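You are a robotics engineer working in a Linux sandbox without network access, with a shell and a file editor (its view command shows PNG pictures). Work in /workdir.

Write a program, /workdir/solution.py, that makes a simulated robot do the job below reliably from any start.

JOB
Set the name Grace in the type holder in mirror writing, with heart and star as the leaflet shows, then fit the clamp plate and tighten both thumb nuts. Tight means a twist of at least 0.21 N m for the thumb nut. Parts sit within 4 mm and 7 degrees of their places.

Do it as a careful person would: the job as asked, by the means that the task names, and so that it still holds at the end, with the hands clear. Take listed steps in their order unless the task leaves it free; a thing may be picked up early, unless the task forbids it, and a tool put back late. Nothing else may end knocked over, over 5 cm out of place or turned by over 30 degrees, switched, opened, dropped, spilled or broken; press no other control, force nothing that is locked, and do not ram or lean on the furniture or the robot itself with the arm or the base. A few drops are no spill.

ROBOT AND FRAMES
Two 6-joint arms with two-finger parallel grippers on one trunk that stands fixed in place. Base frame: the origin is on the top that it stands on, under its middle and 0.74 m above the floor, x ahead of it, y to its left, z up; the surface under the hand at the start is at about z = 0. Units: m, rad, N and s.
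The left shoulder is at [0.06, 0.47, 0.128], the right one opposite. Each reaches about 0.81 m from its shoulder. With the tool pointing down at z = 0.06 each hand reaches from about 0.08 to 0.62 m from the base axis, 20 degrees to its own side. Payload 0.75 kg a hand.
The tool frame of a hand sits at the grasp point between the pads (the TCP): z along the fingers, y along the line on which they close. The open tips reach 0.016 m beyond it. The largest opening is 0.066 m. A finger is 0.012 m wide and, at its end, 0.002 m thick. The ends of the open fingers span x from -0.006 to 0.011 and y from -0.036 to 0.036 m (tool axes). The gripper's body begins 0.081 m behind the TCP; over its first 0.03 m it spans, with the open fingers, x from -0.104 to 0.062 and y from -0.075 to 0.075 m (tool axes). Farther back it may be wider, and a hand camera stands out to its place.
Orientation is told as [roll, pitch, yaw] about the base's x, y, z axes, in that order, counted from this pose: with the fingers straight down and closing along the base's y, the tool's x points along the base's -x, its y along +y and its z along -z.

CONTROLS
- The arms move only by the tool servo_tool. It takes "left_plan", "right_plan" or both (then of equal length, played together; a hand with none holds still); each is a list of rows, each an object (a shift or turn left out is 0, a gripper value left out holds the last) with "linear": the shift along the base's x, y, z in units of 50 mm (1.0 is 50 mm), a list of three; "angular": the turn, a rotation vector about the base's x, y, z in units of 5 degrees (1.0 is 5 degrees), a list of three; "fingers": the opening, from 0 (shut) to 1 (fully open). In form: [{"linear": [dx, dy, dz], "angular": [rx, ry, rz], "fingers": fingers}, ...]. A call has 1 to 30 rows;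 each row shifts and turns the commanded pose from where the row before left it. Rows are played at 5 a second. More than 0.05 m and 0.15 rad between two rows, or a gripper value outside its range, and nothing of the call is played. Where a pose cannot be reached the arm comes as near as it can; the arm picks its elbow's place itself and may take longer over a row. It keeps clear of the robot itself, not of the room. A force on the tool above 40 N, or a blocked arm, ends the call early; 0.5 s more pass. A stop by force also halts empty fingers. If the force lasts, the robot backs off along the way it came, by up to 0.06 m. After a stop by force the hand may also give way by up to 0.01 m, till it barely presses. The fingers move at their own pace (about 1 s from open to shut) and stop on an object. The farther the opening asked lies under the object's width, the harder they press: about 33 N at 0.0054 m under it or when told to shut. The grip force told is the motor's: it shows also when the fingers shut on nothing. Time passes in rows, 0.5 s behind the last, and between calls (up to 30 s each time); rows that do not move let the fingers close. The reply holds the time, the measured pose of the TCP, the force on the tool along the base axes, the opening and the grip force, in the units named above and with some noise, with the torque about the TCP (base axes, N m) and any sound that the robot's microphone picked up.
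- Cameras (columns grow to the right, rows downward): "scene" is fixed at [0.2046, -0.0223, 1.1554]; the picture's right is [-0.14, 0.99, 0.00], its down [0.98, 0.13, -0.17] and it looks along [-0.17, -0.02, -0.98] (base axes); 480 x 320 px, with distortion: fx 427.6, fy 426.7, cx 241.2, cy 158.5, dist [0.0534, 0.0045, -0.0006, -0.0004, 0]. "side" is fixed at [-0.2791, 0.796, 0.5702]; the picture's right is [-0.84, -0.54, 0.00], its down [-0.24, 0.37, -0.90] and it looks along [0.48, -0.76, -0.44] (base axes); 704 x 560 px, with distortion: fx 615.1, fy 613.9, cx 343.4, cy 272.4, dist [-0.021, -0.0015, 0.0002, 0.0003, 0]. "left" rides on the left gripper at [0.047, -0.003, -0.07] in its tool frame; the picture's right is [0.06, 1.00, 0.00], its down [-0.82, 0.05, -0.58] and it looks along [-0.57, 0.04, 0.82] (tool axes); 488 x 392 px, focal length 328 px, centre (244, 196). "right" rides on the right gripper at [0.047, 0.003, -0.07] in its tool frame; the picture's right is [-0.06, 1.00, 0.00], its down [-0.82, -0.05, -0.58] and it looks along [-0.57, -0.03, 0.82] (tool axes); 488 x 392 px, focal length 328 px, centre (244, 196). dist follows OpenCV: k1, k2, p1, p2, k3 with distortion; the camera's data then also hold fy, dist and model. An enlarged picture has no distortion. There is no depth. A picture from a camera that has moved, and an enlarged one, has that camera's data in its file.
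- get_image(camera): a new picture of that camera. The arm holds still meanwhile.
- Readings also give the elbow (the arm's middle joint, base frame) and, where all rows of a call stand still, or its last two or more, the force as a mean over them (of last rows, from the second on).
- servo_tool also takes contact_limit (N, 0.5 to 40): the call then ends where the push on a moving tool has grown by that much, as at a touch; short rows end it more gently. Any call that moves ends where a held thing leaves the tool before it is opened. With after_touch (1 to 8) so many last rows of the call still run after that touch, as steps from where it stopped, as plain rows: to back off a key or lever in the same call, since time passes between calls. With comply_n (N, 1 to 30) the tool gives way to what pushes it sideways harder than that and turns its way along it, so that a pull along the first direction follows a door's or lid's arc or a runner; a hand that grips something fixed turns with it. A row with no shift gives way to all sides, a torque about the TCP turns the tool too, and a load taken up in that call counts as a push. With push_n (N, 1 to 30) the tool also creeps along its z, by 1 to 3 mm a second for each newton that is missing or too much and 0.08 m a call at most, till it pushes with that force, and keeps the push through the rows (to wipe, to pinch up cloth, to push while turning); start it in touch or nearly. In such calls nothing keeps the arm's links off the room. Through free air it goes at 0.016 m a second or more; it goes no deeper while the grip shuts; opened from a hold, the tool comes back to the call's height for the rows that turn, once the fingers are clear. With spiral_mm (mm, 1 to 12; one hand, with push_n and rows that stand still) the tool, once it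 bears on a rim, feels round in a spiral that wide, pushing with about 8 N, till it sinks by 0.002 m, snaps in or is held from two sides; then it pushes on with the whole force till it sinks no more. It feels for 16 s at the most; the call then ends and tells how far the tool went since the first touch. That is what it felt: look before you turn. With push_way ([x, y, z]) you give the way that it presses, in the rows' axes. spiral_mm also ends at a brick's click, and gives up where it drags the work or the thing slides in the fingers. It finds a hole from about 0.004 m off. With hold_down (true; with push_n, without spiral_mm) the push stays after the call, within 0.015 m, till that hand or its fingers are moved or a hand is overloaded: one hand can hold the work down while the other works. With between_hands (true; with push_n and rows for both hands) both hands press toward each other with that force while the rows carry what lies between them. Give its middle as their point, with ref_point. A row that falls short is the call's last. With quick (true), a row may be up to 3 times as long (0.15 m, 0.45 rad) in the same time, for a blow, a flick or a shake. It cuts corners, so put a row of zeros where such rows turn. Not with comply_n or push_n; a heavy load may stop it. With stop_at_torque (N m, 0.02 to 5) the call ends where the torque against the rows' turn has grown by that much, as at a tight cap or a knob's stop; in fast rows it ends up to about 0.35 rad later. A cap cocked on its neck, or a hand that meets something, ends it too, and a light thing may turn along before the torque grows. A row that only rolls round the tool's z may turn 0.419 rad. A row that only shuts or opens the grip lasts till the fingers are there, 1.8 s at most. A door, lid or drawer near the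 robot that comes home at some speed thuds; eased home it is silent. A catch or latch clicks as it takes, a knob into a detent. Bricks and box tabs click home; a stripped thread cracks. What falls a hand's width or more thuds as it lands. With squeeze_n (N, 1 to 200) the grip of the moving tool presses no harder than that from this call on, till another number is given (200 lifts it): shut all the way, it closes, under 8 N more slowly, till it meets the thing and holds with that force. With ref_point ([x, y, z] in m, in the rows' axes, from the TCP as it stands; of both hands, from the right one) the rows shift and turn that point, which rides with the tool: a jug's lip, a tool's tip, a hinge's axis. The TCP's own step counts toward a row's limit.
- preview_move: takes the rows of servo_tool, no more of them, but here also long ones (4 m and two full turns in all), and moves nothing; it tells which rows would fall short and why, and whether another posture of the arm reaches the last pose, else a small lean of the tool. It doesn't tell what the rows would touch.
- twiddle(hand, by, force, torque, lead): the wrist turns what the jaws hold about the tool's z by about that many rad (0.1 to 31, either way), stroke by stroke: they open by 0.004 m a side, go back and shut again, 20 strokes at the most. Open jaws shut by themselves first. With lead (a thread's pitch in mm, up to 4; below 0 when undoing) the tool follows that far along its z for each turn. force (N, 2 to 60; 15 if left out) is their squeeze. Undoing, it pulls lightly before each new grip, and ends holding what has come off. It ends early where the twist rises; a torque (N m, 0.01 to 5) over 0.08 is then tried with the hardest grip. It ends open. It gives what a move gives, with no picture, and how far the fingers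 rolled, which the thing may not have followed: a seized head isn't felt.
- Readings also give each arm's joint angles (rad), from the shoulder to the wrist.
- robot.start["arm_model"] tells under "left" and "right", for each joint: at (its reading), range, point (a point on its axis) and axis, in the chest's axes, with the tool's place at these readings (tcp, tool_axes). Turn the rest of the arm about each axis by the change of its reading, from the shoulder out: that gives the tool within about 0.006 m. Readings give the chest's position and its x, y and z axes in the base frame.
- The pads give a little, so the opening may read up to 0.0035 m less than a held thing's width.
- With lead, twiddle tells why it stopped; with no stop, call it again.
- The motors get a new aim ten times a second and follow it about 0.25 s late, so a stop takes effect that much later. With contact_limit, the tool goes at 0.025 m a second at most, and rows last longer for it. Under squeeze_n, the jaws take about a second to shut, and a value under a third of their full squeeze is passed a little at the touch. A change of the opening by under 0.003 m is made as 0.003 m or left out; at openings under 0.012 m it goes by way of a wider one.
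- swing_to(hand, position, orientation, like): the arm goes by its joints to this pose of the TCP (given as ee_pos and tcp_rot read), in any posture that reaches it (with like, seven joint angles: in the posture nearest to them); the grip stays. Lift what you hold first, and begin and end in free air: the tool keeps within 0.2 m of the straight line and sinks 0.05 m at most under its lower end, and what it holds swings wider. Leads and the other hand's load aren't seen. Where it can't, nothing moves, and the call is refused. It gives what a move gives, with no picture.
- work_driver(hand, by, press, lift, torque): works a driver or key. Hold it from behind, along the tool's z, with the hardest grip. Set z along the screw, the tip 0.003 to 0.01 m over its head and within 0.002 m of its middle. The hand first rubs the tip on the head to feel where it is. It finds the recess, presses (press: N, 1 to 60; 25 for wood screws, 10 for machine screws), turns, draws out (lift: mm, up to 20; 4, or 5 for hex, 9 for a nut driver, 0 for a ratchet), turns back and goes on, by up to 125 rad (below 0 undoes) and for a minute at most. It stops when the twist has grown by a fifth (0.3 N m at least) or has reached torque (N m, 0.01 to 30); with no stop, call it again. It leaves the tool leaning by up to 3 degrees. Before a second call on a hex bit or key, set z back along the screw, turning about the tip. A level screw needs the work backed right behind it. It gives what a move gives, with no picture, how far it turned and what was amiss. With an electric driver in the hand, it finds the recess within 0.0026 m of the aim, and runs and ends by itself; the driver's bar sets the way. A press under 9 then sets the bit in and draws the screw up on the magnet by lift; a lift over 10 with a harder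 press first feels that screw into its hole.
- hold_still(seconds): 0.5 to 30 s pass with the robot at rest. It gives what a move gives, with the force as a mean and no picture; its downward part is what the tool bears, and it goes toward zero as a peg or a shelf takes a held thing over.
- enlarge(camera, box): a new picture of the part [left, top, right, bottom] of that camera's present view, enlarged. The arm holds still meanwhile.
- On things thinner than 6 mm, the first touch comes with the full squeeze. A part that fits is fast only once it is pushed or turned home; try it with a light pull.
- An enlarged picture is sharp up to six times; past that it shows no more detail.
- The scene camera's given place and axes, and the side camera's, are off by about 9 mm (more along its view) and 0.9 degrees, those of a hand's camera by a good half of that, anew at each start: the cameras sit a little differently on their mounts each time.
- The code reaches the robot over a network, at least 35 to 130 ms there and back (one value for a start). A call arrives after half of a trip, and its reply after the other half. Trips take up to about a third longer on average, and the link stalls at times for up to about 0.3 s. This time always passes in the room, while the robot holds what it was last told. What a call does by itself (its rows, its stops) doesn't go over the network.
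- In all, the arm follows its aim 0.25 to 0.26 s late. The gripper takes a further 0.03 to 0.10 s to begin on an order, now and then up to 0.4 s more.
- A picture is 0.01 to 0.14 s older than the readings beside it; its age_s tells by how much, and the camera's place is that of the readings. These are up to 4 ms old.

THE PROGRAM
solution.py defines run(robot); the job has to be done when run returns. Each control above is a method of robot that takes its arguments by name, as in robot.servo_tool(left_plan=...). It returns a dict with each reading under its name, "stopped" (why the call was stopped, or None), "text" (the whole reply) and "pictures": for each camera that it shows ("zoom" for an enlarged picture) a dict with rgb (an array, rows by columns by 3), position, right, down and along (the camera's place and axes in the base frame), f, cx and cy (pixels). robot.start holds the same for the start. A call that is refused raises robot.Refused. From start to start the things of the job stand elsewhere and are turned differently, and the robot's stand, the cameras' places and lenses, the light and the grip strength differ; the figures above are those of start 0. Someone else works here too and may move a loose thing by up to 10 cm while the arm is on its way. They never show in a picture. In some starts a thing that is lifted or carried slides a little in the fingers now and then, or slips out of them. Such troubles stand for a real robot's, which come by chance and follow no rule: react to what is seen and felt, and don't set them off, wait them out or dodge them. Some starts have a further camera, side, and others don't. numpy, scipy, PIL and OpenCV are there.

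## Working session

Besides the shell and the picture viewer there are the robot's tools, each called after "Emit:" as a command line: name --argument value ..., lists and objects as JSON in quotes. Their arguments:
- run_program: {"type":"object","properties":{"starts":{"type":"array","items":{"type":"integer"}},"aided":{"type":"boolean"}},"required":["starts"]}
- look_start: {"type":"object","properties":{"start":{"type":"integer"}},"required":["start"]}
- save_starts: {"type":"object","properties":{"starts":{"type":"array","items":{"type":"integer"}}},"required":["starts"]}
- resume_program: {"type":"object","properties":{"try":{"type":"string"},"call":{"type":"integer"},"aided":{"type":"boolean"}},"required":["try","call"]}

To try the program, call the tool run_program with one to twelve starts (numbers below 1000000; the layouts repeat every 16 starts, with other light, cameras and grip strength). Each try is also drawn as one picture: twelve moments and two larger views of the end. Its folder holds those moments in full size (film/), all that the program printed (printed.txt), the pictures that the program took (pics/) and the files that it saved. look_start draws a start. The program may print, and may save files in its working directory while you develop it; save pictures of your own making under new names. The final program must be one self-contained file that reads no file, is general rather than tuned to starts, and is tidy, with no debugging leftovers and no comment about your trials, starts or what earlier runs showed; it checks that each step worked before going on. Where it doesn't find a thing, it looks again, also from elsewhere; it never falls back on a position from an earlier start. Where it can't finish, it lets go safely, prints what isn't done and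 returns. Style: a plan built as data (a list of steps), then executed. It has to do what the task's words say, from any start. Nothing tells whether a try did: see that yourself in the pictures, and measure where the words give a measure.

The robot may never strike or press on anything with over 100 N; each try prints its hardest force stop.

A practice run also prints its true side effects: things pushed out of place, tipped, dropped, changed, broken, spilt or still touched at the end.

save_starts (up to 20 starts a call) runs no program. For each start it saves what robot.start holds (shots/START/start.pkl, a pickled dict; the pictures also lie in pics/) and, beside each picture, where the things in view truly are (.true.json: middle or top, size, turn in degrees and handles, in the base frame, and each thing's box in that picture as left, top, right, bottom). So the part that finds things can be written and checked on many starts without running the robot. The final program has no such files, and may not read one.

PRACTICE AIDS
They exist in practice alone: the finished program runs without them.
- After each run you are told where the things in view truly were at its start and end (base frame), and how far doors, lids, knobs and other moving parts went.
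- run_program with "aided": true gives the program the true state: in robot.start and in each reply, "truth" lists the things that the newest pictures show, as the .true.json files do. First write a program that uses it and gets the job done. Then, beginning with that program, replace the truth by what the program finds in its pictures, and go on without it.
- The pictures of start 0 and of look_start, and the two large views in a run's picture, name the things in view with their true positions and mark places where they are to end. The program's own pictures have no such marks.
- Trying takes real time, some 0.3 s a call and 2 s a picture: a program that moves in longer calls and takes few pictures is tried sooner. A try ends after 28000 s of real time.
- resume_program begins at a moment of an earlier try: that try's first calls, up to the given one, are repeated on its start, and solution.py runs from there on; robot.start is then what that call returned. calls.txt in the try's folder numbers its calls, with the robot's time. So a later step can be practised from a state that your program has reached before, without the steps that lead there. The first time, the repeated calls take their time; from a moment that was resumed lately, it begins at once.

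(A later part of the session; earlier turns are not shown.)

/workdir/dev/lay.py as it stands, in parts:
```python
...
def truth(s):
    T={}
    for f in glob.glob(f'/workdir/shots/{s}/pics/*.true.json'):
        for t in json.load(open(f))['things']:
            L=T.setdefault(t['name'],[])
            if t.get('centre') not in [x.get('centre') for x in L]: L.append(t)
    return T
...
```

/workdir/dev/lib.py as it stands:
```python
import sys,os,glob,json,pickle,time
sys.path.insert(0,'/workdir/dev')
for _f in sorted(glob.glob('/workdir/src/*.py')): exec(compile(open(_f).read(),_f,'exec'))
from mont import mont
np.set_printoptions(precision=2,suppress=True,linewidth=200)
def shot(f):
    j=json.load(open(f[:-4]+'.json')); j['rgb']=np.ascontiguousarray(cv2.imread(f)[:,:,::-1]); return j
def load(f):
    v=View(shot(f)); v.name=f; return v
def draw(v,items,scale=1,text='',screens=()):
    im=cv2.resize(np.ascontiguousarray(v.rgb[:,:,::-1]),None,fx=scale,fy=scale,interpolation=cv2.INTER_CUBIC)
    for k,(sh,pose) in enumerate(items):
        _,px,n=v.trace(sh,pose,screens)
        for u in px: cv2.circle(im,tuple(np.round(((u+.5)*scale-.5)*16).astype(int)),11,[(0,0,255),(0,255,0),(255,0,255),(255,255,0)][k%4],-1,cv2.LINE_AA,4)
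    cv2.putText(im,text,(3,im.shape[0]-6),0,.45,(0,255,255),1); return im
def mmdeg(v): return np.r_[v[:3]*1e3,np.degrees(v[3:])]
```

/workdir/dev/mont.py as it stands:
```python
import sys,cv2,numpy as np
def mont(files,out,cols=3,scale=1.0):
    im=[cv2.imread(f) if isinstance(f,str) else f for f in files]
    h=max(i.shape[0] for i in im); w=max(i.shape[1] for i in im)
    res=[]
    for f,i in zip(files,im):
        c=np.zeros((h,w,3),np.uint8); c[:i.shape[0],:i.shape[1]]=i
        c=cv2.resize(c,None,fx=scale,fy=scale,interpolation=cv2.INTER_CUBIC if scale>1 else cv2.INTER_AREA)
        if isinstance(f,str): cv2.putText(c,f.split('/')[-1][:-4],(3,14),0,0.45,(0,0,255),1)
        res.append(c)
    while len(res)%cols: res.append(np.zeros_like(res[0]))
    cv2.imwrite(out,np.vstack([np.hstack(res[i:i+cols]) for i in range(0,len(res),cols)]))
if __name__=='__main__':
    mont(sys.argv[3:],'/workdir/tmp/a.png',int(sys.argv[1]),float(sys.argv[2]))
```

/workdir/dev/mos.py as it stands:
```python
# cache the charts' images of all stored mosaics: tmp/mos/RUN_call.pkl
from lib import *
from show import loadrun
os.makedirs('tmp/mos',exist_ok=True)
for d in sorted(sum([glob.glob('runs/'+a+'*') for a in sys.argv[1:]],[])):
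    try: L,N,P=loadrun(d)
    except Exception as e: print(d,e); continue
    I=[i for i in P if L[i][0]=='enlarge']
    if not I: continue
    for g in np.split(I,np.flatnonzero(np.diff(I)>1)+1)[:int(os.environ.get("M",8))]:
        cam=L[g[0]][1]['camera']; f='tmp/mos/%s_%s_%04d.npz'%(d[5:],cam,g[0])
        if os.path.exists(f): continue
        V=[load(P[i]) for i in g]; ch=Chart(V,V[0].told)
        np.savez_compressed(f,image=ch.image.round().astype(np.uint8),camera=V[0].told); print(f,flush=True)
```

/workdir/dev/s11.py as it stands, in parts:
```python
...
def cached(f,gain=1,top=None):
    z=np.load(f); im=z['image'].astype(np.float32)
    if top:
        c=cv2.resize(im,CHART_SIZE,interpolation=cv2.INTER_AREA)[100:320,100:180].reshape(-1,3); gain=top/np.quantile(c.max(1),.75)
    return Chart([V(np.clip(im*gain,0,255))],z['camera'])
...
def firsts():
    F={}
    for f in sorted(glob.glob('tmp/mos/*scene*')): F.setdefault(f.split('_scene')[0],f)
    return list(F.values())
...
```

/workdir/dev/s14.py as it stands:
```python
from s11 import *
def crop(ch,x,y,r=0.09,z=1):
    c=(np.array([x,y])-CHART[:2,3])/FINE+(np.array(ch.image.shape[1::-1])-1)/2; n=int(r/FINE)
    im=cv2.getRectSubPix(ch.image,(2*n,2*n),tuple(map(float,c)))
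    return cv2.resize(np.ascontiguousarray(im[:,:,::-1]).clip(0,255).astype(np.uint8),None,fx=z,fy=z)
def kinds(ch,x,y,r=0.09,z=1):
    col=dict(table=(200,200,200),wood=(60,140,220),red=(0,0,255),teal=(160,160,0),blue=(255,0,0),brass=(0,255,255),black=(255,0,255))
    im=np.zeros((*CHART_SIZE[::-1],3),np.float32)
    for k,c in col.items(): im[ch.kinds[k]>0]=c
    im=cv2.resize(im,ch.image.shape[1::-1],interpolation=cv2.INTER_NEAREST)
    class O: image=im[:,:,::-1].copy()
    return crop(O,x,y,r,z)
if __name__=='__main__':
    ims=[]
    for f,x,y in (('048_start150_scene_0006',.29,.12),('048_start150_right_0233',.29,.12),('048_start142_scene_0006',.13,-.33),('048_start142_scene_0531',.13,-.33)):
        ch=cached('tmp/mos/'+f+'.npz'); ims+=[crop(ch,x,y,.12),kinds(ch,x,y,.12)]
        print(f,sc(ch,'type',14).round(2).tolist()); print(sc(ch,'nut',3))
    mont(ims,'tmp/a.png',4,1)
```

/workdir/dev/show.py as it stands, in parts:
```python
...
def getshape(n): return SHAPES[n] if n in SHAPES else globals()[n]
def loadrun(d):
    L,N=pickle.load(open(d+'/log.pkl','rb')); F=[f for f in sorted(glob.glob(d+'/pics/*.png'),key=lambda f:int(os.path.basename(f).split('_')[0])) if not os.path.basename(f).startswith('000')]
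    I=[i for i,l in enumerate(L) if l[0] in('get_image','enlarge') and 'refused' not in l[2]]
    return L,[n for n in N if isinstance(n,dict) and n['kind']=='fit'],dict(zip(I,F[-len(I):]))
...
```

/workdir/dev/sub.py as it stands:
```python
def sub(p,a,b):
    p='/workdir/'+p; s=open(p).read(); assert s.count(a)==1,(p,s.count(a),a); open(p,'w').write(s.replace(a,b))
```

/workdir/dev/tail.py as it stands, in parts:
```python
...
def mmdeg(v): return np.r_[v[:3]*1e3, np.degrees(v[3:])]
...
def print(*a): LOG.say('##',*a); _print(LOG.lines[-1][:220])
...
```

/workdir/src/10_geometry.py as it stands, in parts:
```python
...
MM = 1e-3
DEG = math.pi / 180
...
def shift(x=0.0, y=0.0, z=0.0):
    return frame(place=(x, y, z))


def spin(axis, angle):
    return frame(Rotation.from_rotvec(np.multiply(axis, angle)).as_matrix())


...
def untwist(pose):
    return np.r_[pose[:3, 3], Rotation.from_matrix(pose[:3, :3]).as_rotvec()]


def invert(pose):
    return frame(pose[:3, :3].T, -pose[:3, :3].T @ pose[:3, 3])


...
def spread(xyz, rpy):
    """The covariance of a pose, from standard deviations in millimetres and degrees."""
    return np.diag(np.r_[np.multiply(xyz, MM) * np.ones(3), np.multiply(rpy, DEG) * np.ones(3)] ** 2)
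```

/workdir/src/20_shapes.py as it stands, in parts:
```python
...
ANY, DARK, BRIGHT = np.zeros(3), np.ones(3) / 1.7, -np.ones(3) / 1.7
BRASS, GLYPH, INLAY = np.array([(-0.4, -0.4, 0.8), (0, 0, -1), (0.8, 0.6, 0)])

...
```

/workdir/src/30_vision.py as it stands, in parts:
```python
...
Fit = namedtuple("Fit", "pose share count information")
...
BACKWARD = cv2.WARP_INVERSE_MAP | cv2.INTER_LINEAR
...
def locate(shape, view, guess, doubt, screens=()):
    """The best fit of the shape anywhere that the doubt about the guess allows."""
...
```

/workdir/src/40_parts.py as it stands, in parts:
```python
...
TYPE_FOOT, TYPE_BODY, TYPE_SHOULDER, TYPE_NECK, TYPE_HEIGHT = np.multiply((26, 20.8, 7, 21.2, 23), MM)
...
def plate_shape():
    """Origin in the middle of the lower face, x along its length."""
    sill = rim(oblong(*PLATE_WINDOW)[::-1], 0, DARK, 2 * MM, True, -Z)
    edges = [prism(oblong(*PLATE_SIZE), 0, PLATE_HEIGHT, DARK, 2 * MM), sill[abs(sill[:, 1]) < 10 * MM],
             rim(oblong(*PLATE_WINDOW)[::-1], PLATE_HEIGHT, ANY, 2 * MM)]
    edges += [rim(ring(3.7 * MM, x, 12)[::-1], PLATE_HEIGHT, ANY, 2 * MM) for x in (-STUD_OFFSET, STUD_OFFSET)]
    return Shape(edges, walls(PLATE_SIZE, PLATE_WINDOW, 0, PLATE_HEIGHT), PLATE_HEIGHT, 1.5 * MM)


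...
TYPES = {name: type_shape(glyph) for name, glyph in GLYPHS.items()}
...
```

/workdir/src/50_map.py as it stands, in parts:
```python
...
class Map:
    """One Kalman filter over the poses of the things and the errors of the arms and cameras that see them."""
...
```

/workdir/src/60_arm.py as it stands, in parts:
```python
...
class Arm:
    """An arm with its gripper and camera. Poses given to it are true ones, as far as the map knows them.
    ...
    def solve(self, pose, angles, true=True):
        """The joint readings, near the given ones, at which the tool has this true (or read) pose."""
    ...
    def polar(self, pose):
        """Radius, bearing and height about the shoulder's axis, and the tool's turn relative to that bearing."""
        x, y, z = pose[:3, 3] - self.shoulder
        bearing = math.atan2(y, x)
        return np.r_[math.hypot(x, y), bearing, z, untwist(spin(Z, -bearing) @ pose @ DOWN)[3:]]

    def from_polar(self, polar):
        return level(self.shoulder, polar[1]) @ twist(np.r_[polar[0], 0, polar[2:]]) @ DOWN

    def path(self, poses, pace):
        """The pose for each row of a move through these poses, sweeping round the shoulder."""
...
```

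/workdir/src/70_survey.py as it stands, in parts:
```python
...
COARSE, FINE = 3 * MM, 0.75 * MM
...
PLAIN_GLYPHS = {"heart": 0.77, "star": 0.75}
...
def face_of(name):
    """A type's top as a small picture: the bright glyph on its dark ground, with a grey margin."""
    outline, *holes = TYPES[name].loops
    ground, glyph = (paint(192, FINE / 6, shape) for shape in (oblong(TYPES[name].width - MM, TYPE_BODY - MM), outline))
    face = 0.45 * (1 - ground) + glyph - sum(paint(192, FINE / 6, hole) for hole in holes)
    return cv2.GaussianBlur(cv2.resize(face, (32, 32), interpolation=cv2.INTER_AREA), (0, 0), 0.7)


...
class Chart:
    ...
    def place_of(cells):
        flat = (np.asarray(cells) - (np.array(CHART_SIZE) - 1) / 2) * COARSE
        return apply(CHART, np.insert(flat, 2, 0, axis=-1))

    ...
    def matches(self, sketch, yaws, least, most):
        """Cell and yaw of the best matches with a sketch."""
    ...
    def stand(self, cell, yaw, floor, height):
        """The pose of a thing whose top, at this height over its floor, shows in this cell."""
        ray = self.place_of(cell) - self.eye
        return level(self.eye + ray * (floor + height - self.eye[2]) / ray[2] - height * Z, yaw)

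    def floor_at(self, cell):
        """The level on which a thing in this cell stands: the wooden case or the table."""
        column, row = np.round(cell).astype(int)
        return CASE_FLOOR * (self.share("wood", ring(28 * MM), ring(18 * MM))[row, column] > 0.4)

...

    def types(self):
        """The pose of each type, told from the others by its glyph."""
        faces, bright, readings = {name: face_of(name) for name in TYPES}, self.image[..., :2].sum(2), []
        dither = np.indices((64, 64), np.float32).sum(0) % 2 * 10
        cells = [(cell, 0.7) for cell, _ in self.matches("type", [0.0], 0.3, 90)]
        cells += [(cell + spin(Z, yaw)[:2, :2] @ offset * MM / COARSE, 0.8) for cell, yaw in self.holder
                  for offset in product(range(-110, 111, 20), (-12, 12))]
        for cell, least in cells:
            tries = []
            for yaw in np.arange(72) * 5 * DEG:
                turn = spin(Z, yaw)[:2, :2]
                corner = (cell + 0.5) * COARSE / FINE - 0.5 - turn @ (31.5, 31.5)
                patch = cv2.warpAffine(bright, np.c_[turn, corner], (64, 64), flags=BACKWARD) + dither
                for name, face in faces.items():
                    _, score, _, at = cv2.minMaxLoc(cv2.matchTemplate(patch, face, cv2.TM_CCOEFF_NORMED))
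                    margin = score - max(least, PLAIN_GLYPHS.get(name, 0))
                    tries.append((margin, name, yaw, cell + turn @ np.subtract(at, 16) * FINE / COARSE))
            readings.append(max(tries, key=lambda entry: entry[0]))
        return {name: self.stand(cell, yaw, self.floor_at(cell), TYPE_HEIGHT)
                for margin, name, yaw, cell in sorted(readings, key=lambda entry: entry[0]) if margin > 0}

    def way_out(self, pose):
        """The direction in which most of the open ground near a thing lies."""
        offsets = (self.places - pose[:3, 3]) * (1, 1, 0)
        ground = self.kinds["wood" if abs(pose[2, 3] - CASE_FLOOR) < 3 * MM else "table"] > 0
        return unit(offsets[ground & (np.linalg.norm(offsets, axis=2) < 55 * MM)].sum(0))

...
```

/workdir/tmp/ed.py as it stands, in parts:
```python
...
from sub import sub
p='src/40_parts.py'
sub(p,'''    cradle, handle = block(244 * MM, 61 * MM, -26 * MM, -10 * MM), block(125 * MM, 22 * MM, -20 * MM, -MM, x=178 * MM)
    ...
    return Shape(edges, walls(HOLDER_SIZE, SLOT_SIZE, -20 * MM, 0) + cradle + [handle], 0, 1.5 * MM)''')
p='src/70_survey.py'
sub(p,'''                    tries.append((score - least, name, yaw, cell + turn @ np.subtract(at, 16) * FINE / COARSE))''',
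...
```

```bash
cd /workdir && python3 - <<'E'
import sys; sys.path.insert(0,'dev')
from sub import sub
sub('src/20_shapes.py','''BRASS, GLYPH, INLAY = np.array([(-0.4, -0.4, 0.8), (0, 0, -1), (0.8, 0.6, 0)])''',
'''BRASS, GLYPH, INLAY, NAVY = np.array([(-0.4, -0.4, 0.8), (0, 0, -1), (0.8, 0.6, 0), (0.8, 0.45, -0.4)])''')
sub('src/40_parts.py','0, DARK, 2 * MM, True, -Z)','0, NAVY, 2 * MM, True, -Z)')
sub('src/40_parts.py','PLATE_HEIGHT, DARK, 2 * MM), sill','PLATE_HEIGHT, NAVY, 2 * MM), sill')
s=open('src/70_survey.py').read(); a=s.index('    def types(self):'); b=s.index('    def way_out')
new='''    def glyphs(self):
        """Each type's best match near each place where a type may be: its margin, name, cell and yaw."""
        faces, bright = {name: face_of(name) for name in TYPES}, self.image[..., :2].sum(2)
        dither = np.indices((80, 80), np.float32).sum(0) % 2 * 10
        cells = [(cell, 0.7) for cell, _ in self.matches("type", [0.0], 0.3, 90)]
        cells += [(cell + spin(Z, yaw)[:2, :2] @ offset * MM / COARSE, 0.8) for cell, yaw in self.holder
                  for offset in product(range(-110, 111, 20), (-12, 12))]
        for yaw in np.arange(72) * 5 * DEG:
            turn = spin(Z, yaw)[:2, :2]
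            for cell, least in cells:
                corner = (cell + 0.5) * COARSE / FINE - 0.5 - turn @ (39.5, 39.5)
                patch = cv2.warpAffine(bright, np.c_[turn, corner], (80, 80), flags=BACKWARD) + dither
                for name, face in faces.items():
                    _, score, _, at = cv2.minMaxLoc(cv2.matchTemplate(patch, face, cv2.TM_CCOEFF_NORMED))
                    margin = score - max(least, PLAIN_GLYPHS.get(name, 0))
                    if margin > 0:
                        yield margin, name, cell + turn @ np.subtract(at, 24) * FINE / COARSE, yaw

    def types(self):
        """The pose of each type, told from the others by its glyph."""
        found, taken = {}, []
        for _, name, cell, yaw in sorted(self.glyphs(), key=lambda match: -match[0]):
            if all(math.dist(cell, other) * COARSE > 11 * MM for other in taken):
                taken.append(cell)
                found.setdefault(name, self.stand(cell, yaw, self.floor_at(cell), TYPE_HEIGHT))
        return found

'''
new=new.replace('''Each type's best match near each place where a type may be: its margin, name, cell and yaw.''','''The matches with a type's face near the places where a type may be: margin, name, cell and yaw.''')
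open('src/70_survey.py','w').write(s[:a]+new+s[b:])
E
cat > dev/s15.py <<'E'
# glyph readings on cached mosaics: python3 dev/s15.py part parts pattern...
from s11 import *
F=sorted(sum([glob.glob('tmp/mos/'+a+'*') for a in sys.argv[3:]],[])) if len(sys.argv)>3 else firsts()
for f in F[int(sys.argv[1])::int(sys.argv[2])]:
    ch=cached(f); t=time.process_time(); G=sorted(ch.glyphs(),key=lambda m:-m[0]); t=time.process_time()-t
    taken=[]; seen={}; extra=[]
    for m,n,c,y in G:
        if all(math.dist(c,o)*COARSE>11*MM for o in taken):
            taken.append(c)
            if n in seen: extra.append('%s%.2f@%.0f,%.0f'%(n[:2],m,*ch.place_of(c)[:2]*100))
            else: seen[n]=m
    print(f[8:-4].replace('start','').replace('scene','s'),'%.0fs'%t,len(seen),' '.join('%s%.2f'%(n[:2],m) for n,m in list(seen.items())[-3:]),'missing',sorted(set(TYPES)-set(seen)),'extra',extra[:3],flush=True)
E
(timeout 570 python3 dev/s15.py 0 2 > tmp/o0.txt & timeout 570 python3 dev/s15.py 1 2 > tmp/o1.txt; wait); cat tmp/o0.txt tmp/o1.txt | sort
```

```text
033_79_s_0006 6s 9 B0.16 E0.15 C0.14 missing [] extra []
033_90_s_0006 6s 9 C0.18 B0.15 E0.13 missing [] extra []
033_92_s_0006 6s 9 R0.19 B0.17 E0.14 missing [] extra []
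034_100_s_0006 6s 9 G0.20 E0.20 he0.20 missing [] extra []
034_102_s_0006 6s 9 he0.18 E0.17 B0.17 missing [] extra []
034_103_s_0006 6s 9 R0.18 B0.18 E0.15 missing [] extra []
034_104_s_0006 7s 9 he0.19 B0.16 E0.14 missing [] extra []
034_107_s_0006 7s 9 R0.16 E0.12 B0.10 missing [] extra []
034_109_s_0006 6s 9 B0.20 he0.19 E0.17 missing [] extra []
034_110_s_0006 6s 6 K0.21 he0.20 st0.19 missing ['B', 'E', 'R'] extra []
034_97_s_0006 6s 9 A0.16 B0.15 E0.13 missing [] extra []
042_112_s_0006 6s 9 R0.20 A0.19 B0.17 missing [] extra []
042_113_s_0006 6s 9 R0.20 E0.19 B0.19 missing [] extra []
042_114_s_0007 6s 9 he0.20 E0.20 st0.19 missing [] extra []
042_115_s_0006 6s 9 A0.16 B0.13 E0.10 missing [] extra []
042_116_s_0006 6s 9 he0.18 C0.18 E0.15 missing [] extra []
042_117_s_0006 6s 9 R0.21 st0.21 he0.20 missing [] extra []
043_118_s_0006 6s 5 G0.19 st0.17 R0.17 missing ['B', 'C', 'E', 'heart'] extra []
043_119_s_0006 6s 9 A0.16 B0.12 E0.10 missing [] extra []
043_120_s_0006 6s 9 R0.12 B0.10 E0.07 missing [] extra []
043_121_s_0006 6s 9 E0.20 st0.20 he0.18 missing [] extra []
043_122_s_0006 6s 9 R0.15 B0.13 E0.12 missing [] extra []
043_123_s_0006 7s 9 A0.20 E0.20 B0.20 missing [] extra []
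043_124_s_0006 6s 9 A0.18 B0.15 E0.14 missing [] extra []
043_125_s_0006 7s 9 A0.09 E0.06 B0.04 missing [] extra []
043_126_s_0006 7s 9 he0.19 K0.19 E0.14 missing [] extra []
043_127_s_0006 7s 9 st0.20 E0.20 he0.18 missing [] extra []
044_128_s_0007 7s 9 E0.17 B0.16 R0.16 missing [] extra []
044_129_s_0006 7s 9 A0.14 B0.11 E0.11 missing [] extra []
044_130_s_0006 7s 9 he0.17 B0.16 E0.15 missing [] extra []
044_131_s_0006 7s 9 G0.19 E0.17 B0.17 missing [] extra []
044_132_s_0006 7s 8 he0.18 B0.18 E0.17 missing ['R'] extra []
044_133_s_0022 7s 9 st0.20 he0.20 E0.18 missing [] extra []
044_134_s_0006 7s 9 A0.13 B0.11 E0.08 missing [] extra []
044_135_s_0006 7s 9 he0.20 B0.18 E0.17 missing [] extra []
044_136_s_0006 7s 9 R0.21 B0.21 he0.20 missing [] extra []
044_137_s_0006 7s 9 R0.17 B0.14 E0.12 missing [] extra []
044_138_s_0006 7s 9 R0.17 B0.13 E0.12 missing [] extra []
044_139_s_0006 7s 9 he0.19 B0.17 E0.17 missing [] extra []
047_129_s_0014 7s 9 B0.10 C0.10 E0.08 missing [] extra []
048_140_s_0006 7s 9 K0.19 E0.19 B0.19 missing [] extra []
048_141_s_0006 7s 9 R0.22 B0.21 he0.20 missing [] extra []
048_142_s_0006 7s 9 C0.10 B0.06 E0.04 missing [] extra []
048_143_s_0006 7s 9 E0.20 he0.19 R0.17 missing [] extra []
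048_144_s_0006 7s 9 R0.20 he0.20 A0.19 missing [] extra []
048_145_s_0006 7s 9 B0.15 R0.15 E0.10 missing [] extra []
048_146_s_0006 7s 8 E0.19 G0.19 he0.18 missing ['B'] extra []
048_147_s_0006 7s 9 A0.18 B0.18 E0.15 missing [] extra []
048_148_s_0006 7s 9 he0.21 E0.20 st0.20 missing [] extra []
048_149_s_0006 7s 9 R0.13 A0.12 E0.11 missing [] extra []
048_150_s_0006 7s 9 R0.12 E0.10 B0.10 missing [] extra []
048_151_s_0006 7s 9 A0.18 B0.16 E0.11 missing [] extra []
```

```bash
cd /workdir && M=11 python3 dev/mos.py 048_start150 048_start142 | wc -l; python3 dev/s15.py 0 1 048_start150_right 048_start150_left 048_start142_right 048_start142_left; cat > dev/s16.py <<'E'
from s14 import *
ims=[]
for f in sorted(glob.glob('tmp/mos/048_start150_[lr]*')):
    ch=cached(f); ims+=[crop(ch,.29,.12,.12)]
ims+= [kinds(cached(f),.29,.12,.12) for f in sorted(glob.glob('tmp/mos/048_start150_[lr]*'))]
print(sorted(glob.glob('tmp/mos/048_start150_[lr]*')))
mont(ims,'tmp/a.png',8,.6)
E
python3 dev/s16.py
```

```text
14
048_142_left_0645 2s 0  missing ['A', 'B', 'C', 'E', 'G', 'K', 'R', 'heart', 'star'] extra []
048_142_left_0658 3s 1 K0.01 missing ['A', 'B', 'C', 'E', 'G', 'R', 'heart', 'star'] extra []
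048_142_left_0671 3s 0  missing ['A', 'B', 'C', 'E', 'G', 'K', 'R', 'heart', 'star'] extra []
048_142_right_0580 5s 0  missing ['A', 'B', 'C', 'E', 'G', 'K', 'R', 'heart', 'star'] extra []
048_142_right_0593 5s 5 A0.03 G0.02 st0.01 missing ['B', 'C', 'E', 'K'] extra []
048_142_right_0606 3s 0  missing ['A', 'B', 'C', 'E', 'G', 'K', 'R', 'heart', 'star'] extra []
048_142_right_0619 3s 0  missing ['A', 'B', 'C', 'E', 'G', 'K', 'R', 'heart', 'star'] extra []
048_142_right_0632 1s 0  missing ['A', 'B', 'C', 'E', 'G', 'K', 'R', 'heart', 'star'] extra []
048_150_left_0298 3s 3 R0.11 he0.08 G0.05 missing ['A', 'B', 'C', 'E', 'K', 'star'] extra []
048_150_left_0311 3s 2 he0.12 G0.05 missing ['A', 'B', 'C', 'E', 'K', 'R', 'star'] extra []
048_150_left_0324 4s 0  missing ['A', 'B', 'C', 'E', 'G', 'K', 'R', 'heart', 'star'] extra []
048_150_right_0233 5s 0  missing ['A', 'B', 'C', 'E', 'G', 'K', 'R', 'heart', 'star'] extra []
048_150_right_0246 5s 0  missing ['A', 'B', 'C', 'E', 'G', 'K', 'R', 'heart', 'star'] extra []
048_150_right_0259 5s 1 st0.06 missing ['A', 'B', 'C', 'E', 'G', 'K', 'R', 'heart'] extra []
048_150_right_0272 3s 0  missing ['A', 'B', 'C', 'E', 'G', 'K', 'R', 'heart', 'star'] extra []
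048_150_right_0285 2s 0  missing ['A', 'B', 'C', 'E', 'G', 'K', 'R', 'heart', 'star'] extra []
['tmp/mos/048_start150_left_0298.npz', 'tmp/mos/048_start150_left_0311.npz', 'tmp/mos/048_start150_left_0324.npz', 'tmp/mos/048_start150_right_0233.npz', 'tmp/mos/048_start150_right_0246.npz', 'tmp/mos/048_start150_right_0259.npz', 'tmp/mos/048_start150_right_0272.npz', 'tmp/mos/048_start150_right_0285.npz']
```

View /workdir/tmp/a.png

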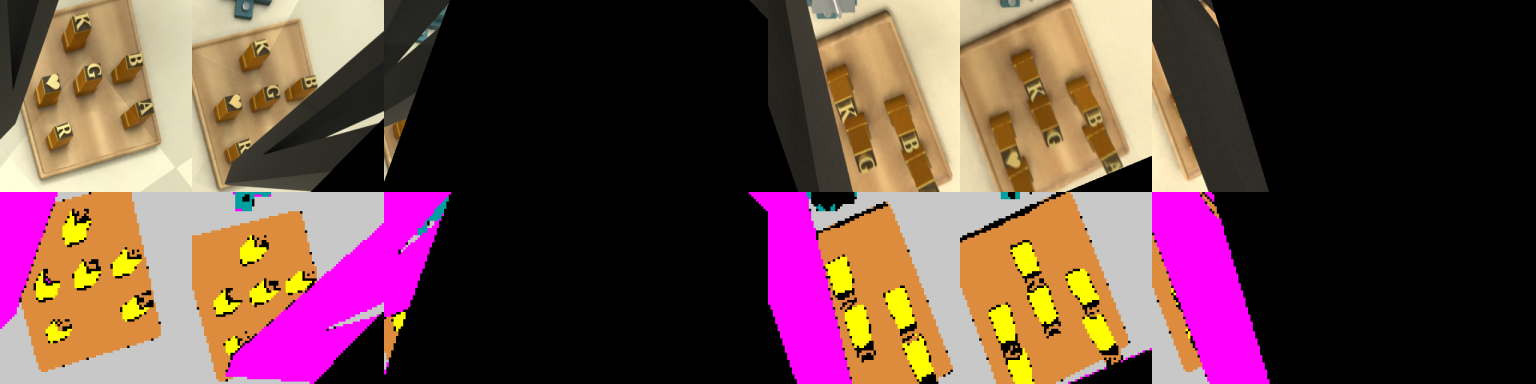

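```bash
cd /workdir && cat > dev/o1.py <<'E'
from lib import *
S=pickle.load(open('shots/0/start.pkl','rb'))
class R: start=S
print(np.array(S['arm_model']['right']['range']))
a=Arm(R,Map(),'right')
for r,z,lean in product((.16,.21,.26),(.2,.28,.34),(0,15,25)):
    p=a.from_polar(np.array([r,.5,z,0,lean*DEG,0])); q=a.solve(p,a.angles); cam=p@a.mount
    print(r,z,lean,q.round(2),'cam r %.2f z %.2f tilt %.0f'%(a.polar(cam)[0],cam[2,3],math.degrees(math.acos(-cam[2,2]))),'box',a.polar(p@shift(-.104,0,-.081))[[0,2]])
E
python3 dev/o1.py; cat dev/lay.py | head -20; python3 - <<'E'
import json,glob
for s in range(16):
    T=json.load(open(glob.glob('/workdir/shots/%d/pics/*scene*.true.json'%s)[0]))
    T=T if isinstance(T,list) else T.get('things',T)
    print(s,[(t['name'],[round(x,2) for x in t.get('middle',t.get('top'))],[round(x,2) for x in t['size']]) for t in T if t['size'][2]>0.05])
E
```

```text
[[-3.05  3.05]
 [-1.82  1.22]
 [ 0.    0.  ]
 [ 0.03  3.11]
 [-3.05  3.05]
 [-1.83  2.2 ]
 [-3.05  3.05]]
0.16 0.2 0 [ 0.5  -0.67  2.24 -0.    1.57 -0.  ] cam r 0.11 z 0.27 tilt 35 box [0.26 0.28]
0.16 0.2 15 [ 0.5  -0.48  2.15 -0.    1.74 -0.  ] cam r 0.13 z 0.28 tilt 20 box [0.28 0.25]
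0.16 0.2 25 [ 0.5  -0.37  2.1  -0.    1.85 -0.  ] cam r 0.15 z 0.28 tilt 10 box [0.29 0.23]
0.16 0.28 0 [ 0.5  -0.64  1.95 -0.    1.82 -0.  ] cam r 0.11 z 0.35 tilt 35 box [0.26 0.36]
0.16 0.28 15 [ 0.5  -0.47  1.87 -0.    2.   -0.  ] cam r 0.13 z 0.36 tilt 20 box [0.28 0.33]
0.16 0.28 25 [ 0.5  -0.37  1.84 -0.    2.11 -0.  ] cam r 0.15 z 0.36 tilt 10 box [0.29 0.31]
0.16 0.34 0 [ 0.5  -0.57  1.7  -0.    2.01 -0.  ] cam r 0.11 z 0.41 tilt 35 box [0.26 0.42]
0.16 0.34 15 [ 0.5  -0.42  1.63 -0.    2.2  -0.  ] cam r 0.13 z 0.42 tilt 20 box [0.28 0.39]
0.16 0.34 25 [ 0.5  -0.33  1.6  -0.    2.31 -0.  ] cam r 0.15 z 0.42 tilt 10 box [0.29 0.37]
0.21 0.2 0 [ 0.5  -0.49  2.13 -0.    1.5  -0.  ] cam r 0.16 z 0.27 tilt 35 box [0.31 0.28]
0.21 0.2 15 [ 0.5  -0.31  2.01 -0.    1.7  -0.  ] cam r 0.18 z 0.28 tilt 20 box [0.33 0.25]
0.21 0.2 25 [ 0.5  -0.2   1.95 -0.    1.83 -0.  ] cam r 0.20 z 0.28 tilt 10 box [0.34 0.23]
0.21 0.28 0 [ 0.5  -0.48  1.85 -0.    1.77 -0.  ] cam r 0.16 z 0.35 tilt 35 box [0.31 0.36]
0.21 0.28 15 [ 0.5  -0.31  1.75 -0.    1.97 -0.  ] cam r 0.18 z 0.36 tilt 20 box [0.33 0.33]
0.21 0.28 25 [ 0.5  -0.21  1.69 -0.    2.1  -0.  ] cam r 0.20 z 0.36 tilt 10 box [0.34 0.31]
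0.21 0.34 0 [ 0.5  -0.42  1.6  -0.    1.96 -0.  ] cam r 0.16 z 0.41 tilt 35 box [0.31 0.42]
0.21 0.34 15 [ 0.5  -0.27  1.5  -0.    2.17 -0.  ] cam r 0.18 z 0.42 tilt 20 box [0.33 0.39]
0.21 0.34 25 [ 0.5  -0.17  1.45 -0.    2.3  -0.  ] cam r 0.20 z 0.42 tilt 10 box [0.34 0.37]
0.26 0.2 0 [ 0.5  -0.32  2.   -0.    1.47 -0.  ] cam r 0.21 z 0.27 tilt 35 box [0.36 0.28]
0.26 0.2 15 [ 0.5  -0.15  1.85 -0.    1.7  -0.  ] cam r 0.23 z 0.28 tilt 20 box [0.38 0.25]
0.26 0.2 25 [ 0.5  -0.04  1.77 -0.    1.84 -0.  ] cam r 0.25 z 0.28 tilt 10 box [0.39 0.23]
0.26 0.28 0 [ 0.5  -0.31  1.72 -0.    1.73 -0.  ] cam r 0.21 z 0.35 tilt 35 box [0.36 0.36]
0.26 0.28 15 [ 0.5  -0.15  1.59 -0.    1.97 -0.  ] cam r 0.23 z 0.36 tilt 20 box [0.38 0.33]
0.26 0.28 25 [ 0.5  -0.04  1.51 -0.    2.11 -0.  ] cam r 0.25 z 0.36 tilt 10 box [0.39 0.31]
0.26 0.34 0 [ 0.5  -0.26  1.47 -0.    1.93 -0.  ] cam r 0.21 z 0.41 tilt 35 box [0.36 0.42]
0.26 0.34 15 [ 0.5  -0.1   1.33 -0.    2.18 -0.  ] cam r 0.23 z 0.42 tilt 20 box [0.38 0.39]
0.26 0.34 25 [ 0.5  -0.    1.26 -0.    2.32 -0.  ] cam r 0.25 z 0.42 tilt 10 box [0.39 0.37]
import json,glob,sys
def truth(s):
    T={}
    for f in glob.glob(f'/workdir/shots/{s}/pics/*.true.json'):
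        for t in json.load(open(f))['things']:
            L=T.setdefault(t['name'],[])
            if t.get('centre') not in [x.get('centre') for x in L]: L.append(t)
    return T
if __name__=='__main__':
  for s in range(36):
    T=truth(s)
    f=lambda n:' '.join('(%.3f,%.3f,%.3f|%s,%s)'%(*t['centre'],t.get('yaw'),t.get('tilt')) for t in T.get(n,[]))
    g=lambda n:' '.join('(%.3f,%.3f)'%(*t['centre'][:2],) for t in T.get(n,[]))
    print(s,'H',g('type holder'),'C',g('type case'),[t['yaw'] for t in T.get('type case',[])],'P',f('clamp plate'),'R',g('plate rest'),[t['yaw'] for t in T.get('plate rest',[])],'N',g('thumb nut'),'L',g('leaflet'))
  print(T.keys())Traceback (most recent call last):
  File "<stdin>", line 5, in <module>
TypeError: 'NoneType' object is not iterable
```

```bash
cd /workdir && python3 - <<'E'
import sys; sys.path.insert(0,'dev')
from lay import truth
for s in range(16):
    T=truth(s)
    print(s,[(t['name'],[round(x,2) for x in t['centre']],[round(x,2) for x in t['size']]) for L in T.values() for t in L if t['size'][2]>0.045])
print(T['clamp plate'][0].keys())
E
```

```text
0 [('foil reel', [0.45, -0.72, 0.03], [0.05, 0.05, 0.06]), ('leaflet', [0.36, -0.17, 0.13], [0.42, 0.19, 0.27])]
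1 [('leaflet', [0.63, -0.19, 0.13], [0.42, 0.19, 0.27])]
2 [('leaflet', [0.63, -0.17, 0.13], [0.42, 0.19, 0.27])]
3 [('leaflet', [0.57, -0.23, 0.13], [0.42, 0.19, 0.27])]
4 [('leaflet', [0.58, -0.15, 0.13], [0.42, 0.19, 0.27])]
5 [('leaflet', [0.47, -0.15, 0.13], [0.42, 0.19, 0.27])]
6 [('leaflet', [0.57, -0.26, 0.13], [0.42, 0.19, 0.27])]
7 [('leaflet', [0.59, -0.2, 0.13], [0.42, 0.19, 0.27])]
8 [('leaflet', [0.52, -0.17, 0.13], [0.42, 0.19, 0.27])]
9 [('leaflet', [0.62, -0.26, 0.13], [0.42, 0.19, 0.27])]
10 [('leaflet', [0.64, -0.14, 0.13], [0.42, 0.19, 0.27])]
11 [('leaflet', [0.64, -0.14, 0.13], [0.42, 0.19, 0.27])]
12 [('leaflet', [0.54, -0.23, 0.13], [0.42, 0.19, 0.27])]
13 [('leaflet', [0.61, -0.28, 0.13], [0.42, 0.19, 0.27])]
14 [('leaflet', [0.63, -0.19, 0.13], [0.42, 0.19, 0.27])]
15 [('leaflet', [0.57, -0.14, 0.13], [0.42, 0.19, 0.27])]
dict_keys(['name', 'centre', 'size', 'yaw', 'tilt', 'foot_top_z', 'box'])
```

```bash
cd /workdir && cat > dev/w1.py <<'E'
# how often the wide search beats a poor fit: python3 dev/w1.py part parts runs...
from show import *
cv2.setNumThreads(1)
AST={'PLATE':spread((5,5,6),(18,3,3)),**dict.fromkeys(TYPES,spread((4,4,3),(12,8,70)))}
for d in sorted(sum([glob.glob('runs/'+a+'*') for a in sys.argv[3:]],[]))[int(sys.argv[1])::int(sys.argv[2])]:
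    L,N,P=loadrun(d); steps=[(n['call'],n['step']) for n in pickle.load(open(d+'/log.pkl','rb'))[1] if n['kind']=='state']; k=0; T=0; seen=set()
    for n in N:
        st=[s for c,s in steps if c<n['call']][-1]; nm=n['shape']
        if nm not in AST or n['call'] not in P or not (st=='set the type '+nm or nm=='PLATE' and 'clamp' in st) or (n['call'],nm) in seen: continue
        if abs(np.sqrt(n['doubt'][3,3])-DEG)<.02*DEG: continue
        seen.add((n['call'],nm)); f0=Fit(*n['fit'])
        if f0.share>=.75 or k>=14: continue
        v=load(P[n['call']]); v.clear=cv2.imdecode(n['clear'],0); scr=[(getshape(s),p) for s,p in n['screens']]; k+=1
        f0=locate(getshape(nm),v,n['guess'],n['doubt'],scr)
        t=time.process_time(); f=locate(getshape(nm),v,n['guess'],n['doubt']+AST[nm],scr); T+=time.process_time()-t
        if f.count>1.07*f0.count: print('  ',d[5:],n['call'],nm,'%.2f %d -> %.2f %d'%(f0.share,f0.count,f.share,f.count),mmdeg(untwist(invert(f0.pose)@f.pose)).round(),flush=True)
    print(d[5:],k,'poor, %.1f s each'%(T/max(k,1)),flush=True)
E
(timeout 570 python3 dev/w1.py 0 2 048 044 > tmp/o0.txt & timeout 570 python3 dev/w1.py 1 2 048 044 > tmp/o1.txt; wait); cat tmp/o0.txt tmp/o1.txt
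```

```text
044_start128 7 poor, 1.6 s each
044_start130 8 poor, 1.8 s each
044_start132 0 poor, 0.0 s each
044_start134 6 poor, 1.8 s each
044_start136 8 poor, 1.8 s each
044_start138 7 poor, 1.7 s each
048_start140 5 poor, 1.6 s each
048_start142 8 poor, 1.8 s each
   048_start144 115 star 0.30 76 -> 0.90 211 [  -0.   -0.   -1.    1.    4. -144.]
   048_start144 152 star 0.32 81 -> 0.91 213 [  -1.   -0.   -2.    0.    4. -145.]
   048_start144 189 star 0.32 81 -> 0.91 213 [  -1.   -0.   -2.   -0.    3. -145.]
   048_start144 226 star 0.31 78 -> 0.91 214 [  -0.   -0.   -2.    1.    4. -145.]
   048_start144 263 star 0.30 76 -> 0.91 212 [  -1.   -0.   -2.    0.    4. -145.]
   048_start144 300 star 0.30 77 -> 0.92 215 [  -1.   -0.   -2.    0.    4. -144.]
   048_start144 337 star 0.31 79 -> 0.90 210 [  -0.   -0.   -2.    0.    3. -145.]
   048_start144 374 star 0.31 79 -> 0.90 211 [  -1.   -0.   -2.   -0.    4. -144.]
   048_start144 411 star 0.30 75 -> 0.91 212 [  -1.   -0.   -2.   -0.    4. -145.]
048_start144 14 poor, 1.5 s each
   048_start146 66 star 0.00 1 -> 0.16 38 [-49. -10. -15.  -8. -47. 168.]
048_start146 5 poor, 1.6 s each
   048_start148 481 G 0.72 195 -> 0.77 210 [ 0. -0. -0.  0. -0.  0.]
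048_start148 5 poor, 1.6 s each
048_start150 2 poor, 1.3 s each
   044_start129 509 PLATE 0.54 171 -> 0.73 231 [  2.  -1.  -3. -14.  -0.   0.]
   044_start129 511 PLATE 0.59 186 -> 0.65 200 [ -3.  -7.  -4. -47.  -2.  -0.]
   044_start129 514 PLATE 0.57 177 -> 0.64 193 [ -1.  -7.  -5. -47.  -1.  -0.]
   044_start129 517 PLATE 0.60 184 -> 0.72 226 [  5.  -2.  -4. -14.  -1.   0.]
   044_start129 526 PLATE 0.32 97 -> 0.99 314 [  6. -20.  -2. -22.  -3.  -6.]
044_start129 13 poor, 2.6 s each
   044_start131 46 star 0.73 173 -> 0.75 189 [-0.  0.  1.  1. -0.  0.]
   044_start131 229 A 0.74 204 -> 0.81 223 [-0. -0. -0. -0.  0. -0.]
   044_start131 268 R 0.75 200 -> 0.81 215 [-0.  0.  0.  0.  0. -0.]
044_start131 14 poor, 1.6 s each
044_start133 1 poor, 1.7 s each
044_start135 2 poor, 1.7 s each
044_start137 4 poor, 1.7 s each
044_start139 11 poor, 1.6 s each
   048_start141 350 G 0.43 106 -> 0.89 225 [ 1. 10.  6. 26. -0. -3.]
   048_start141 382 G 0.44 112 -> 0.91 230 [ 1.  9.  5. 26. -0. -4.]
   048_start141 414 G 0.44 108 -> 0.92 230 [ 1.  9.  5. 26. -0. -4.]
   048_start141 446 G 0.33 82 -> 0.91 228 [ 0. 10.  5. 27. -1.  1.]
   048_start141 478 G 0.33 89 -> 0.91 229 [ 0. 10.  5. 27. -0.  2.]
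   048_start141 510 G 0.38 100 -> 0.87 220 [ 1. 10.  6. 28. -1. -2.]
   048_start141 542 G 0.31 81 -> 0.91 230 [ 0. 10.  5. 27. -0.  2.]
   048_start141 574 G 0.43 103 -> 0.91 231 [ 1.  9.  6. 26. -1. -2.]
   048_start141 606 G 0.35 82 -> 0.91 228 [ 0. 14.  5. 28.  0.  3.]
048_start141 14 poor, 1.5 s each
048_start143 10 poor, 1.5 s each
048_start145 7 poor, 1.5 s each
048_start147 14 poor, 1.3 s each
   048_start149 88 E 0.00 0 -> 0.25 37 [-11.  21.   8. -34.  -8.  98.]
048_start149 10 poor, 1.3 s each
048_start151 5 poor, 1.3 s each
```

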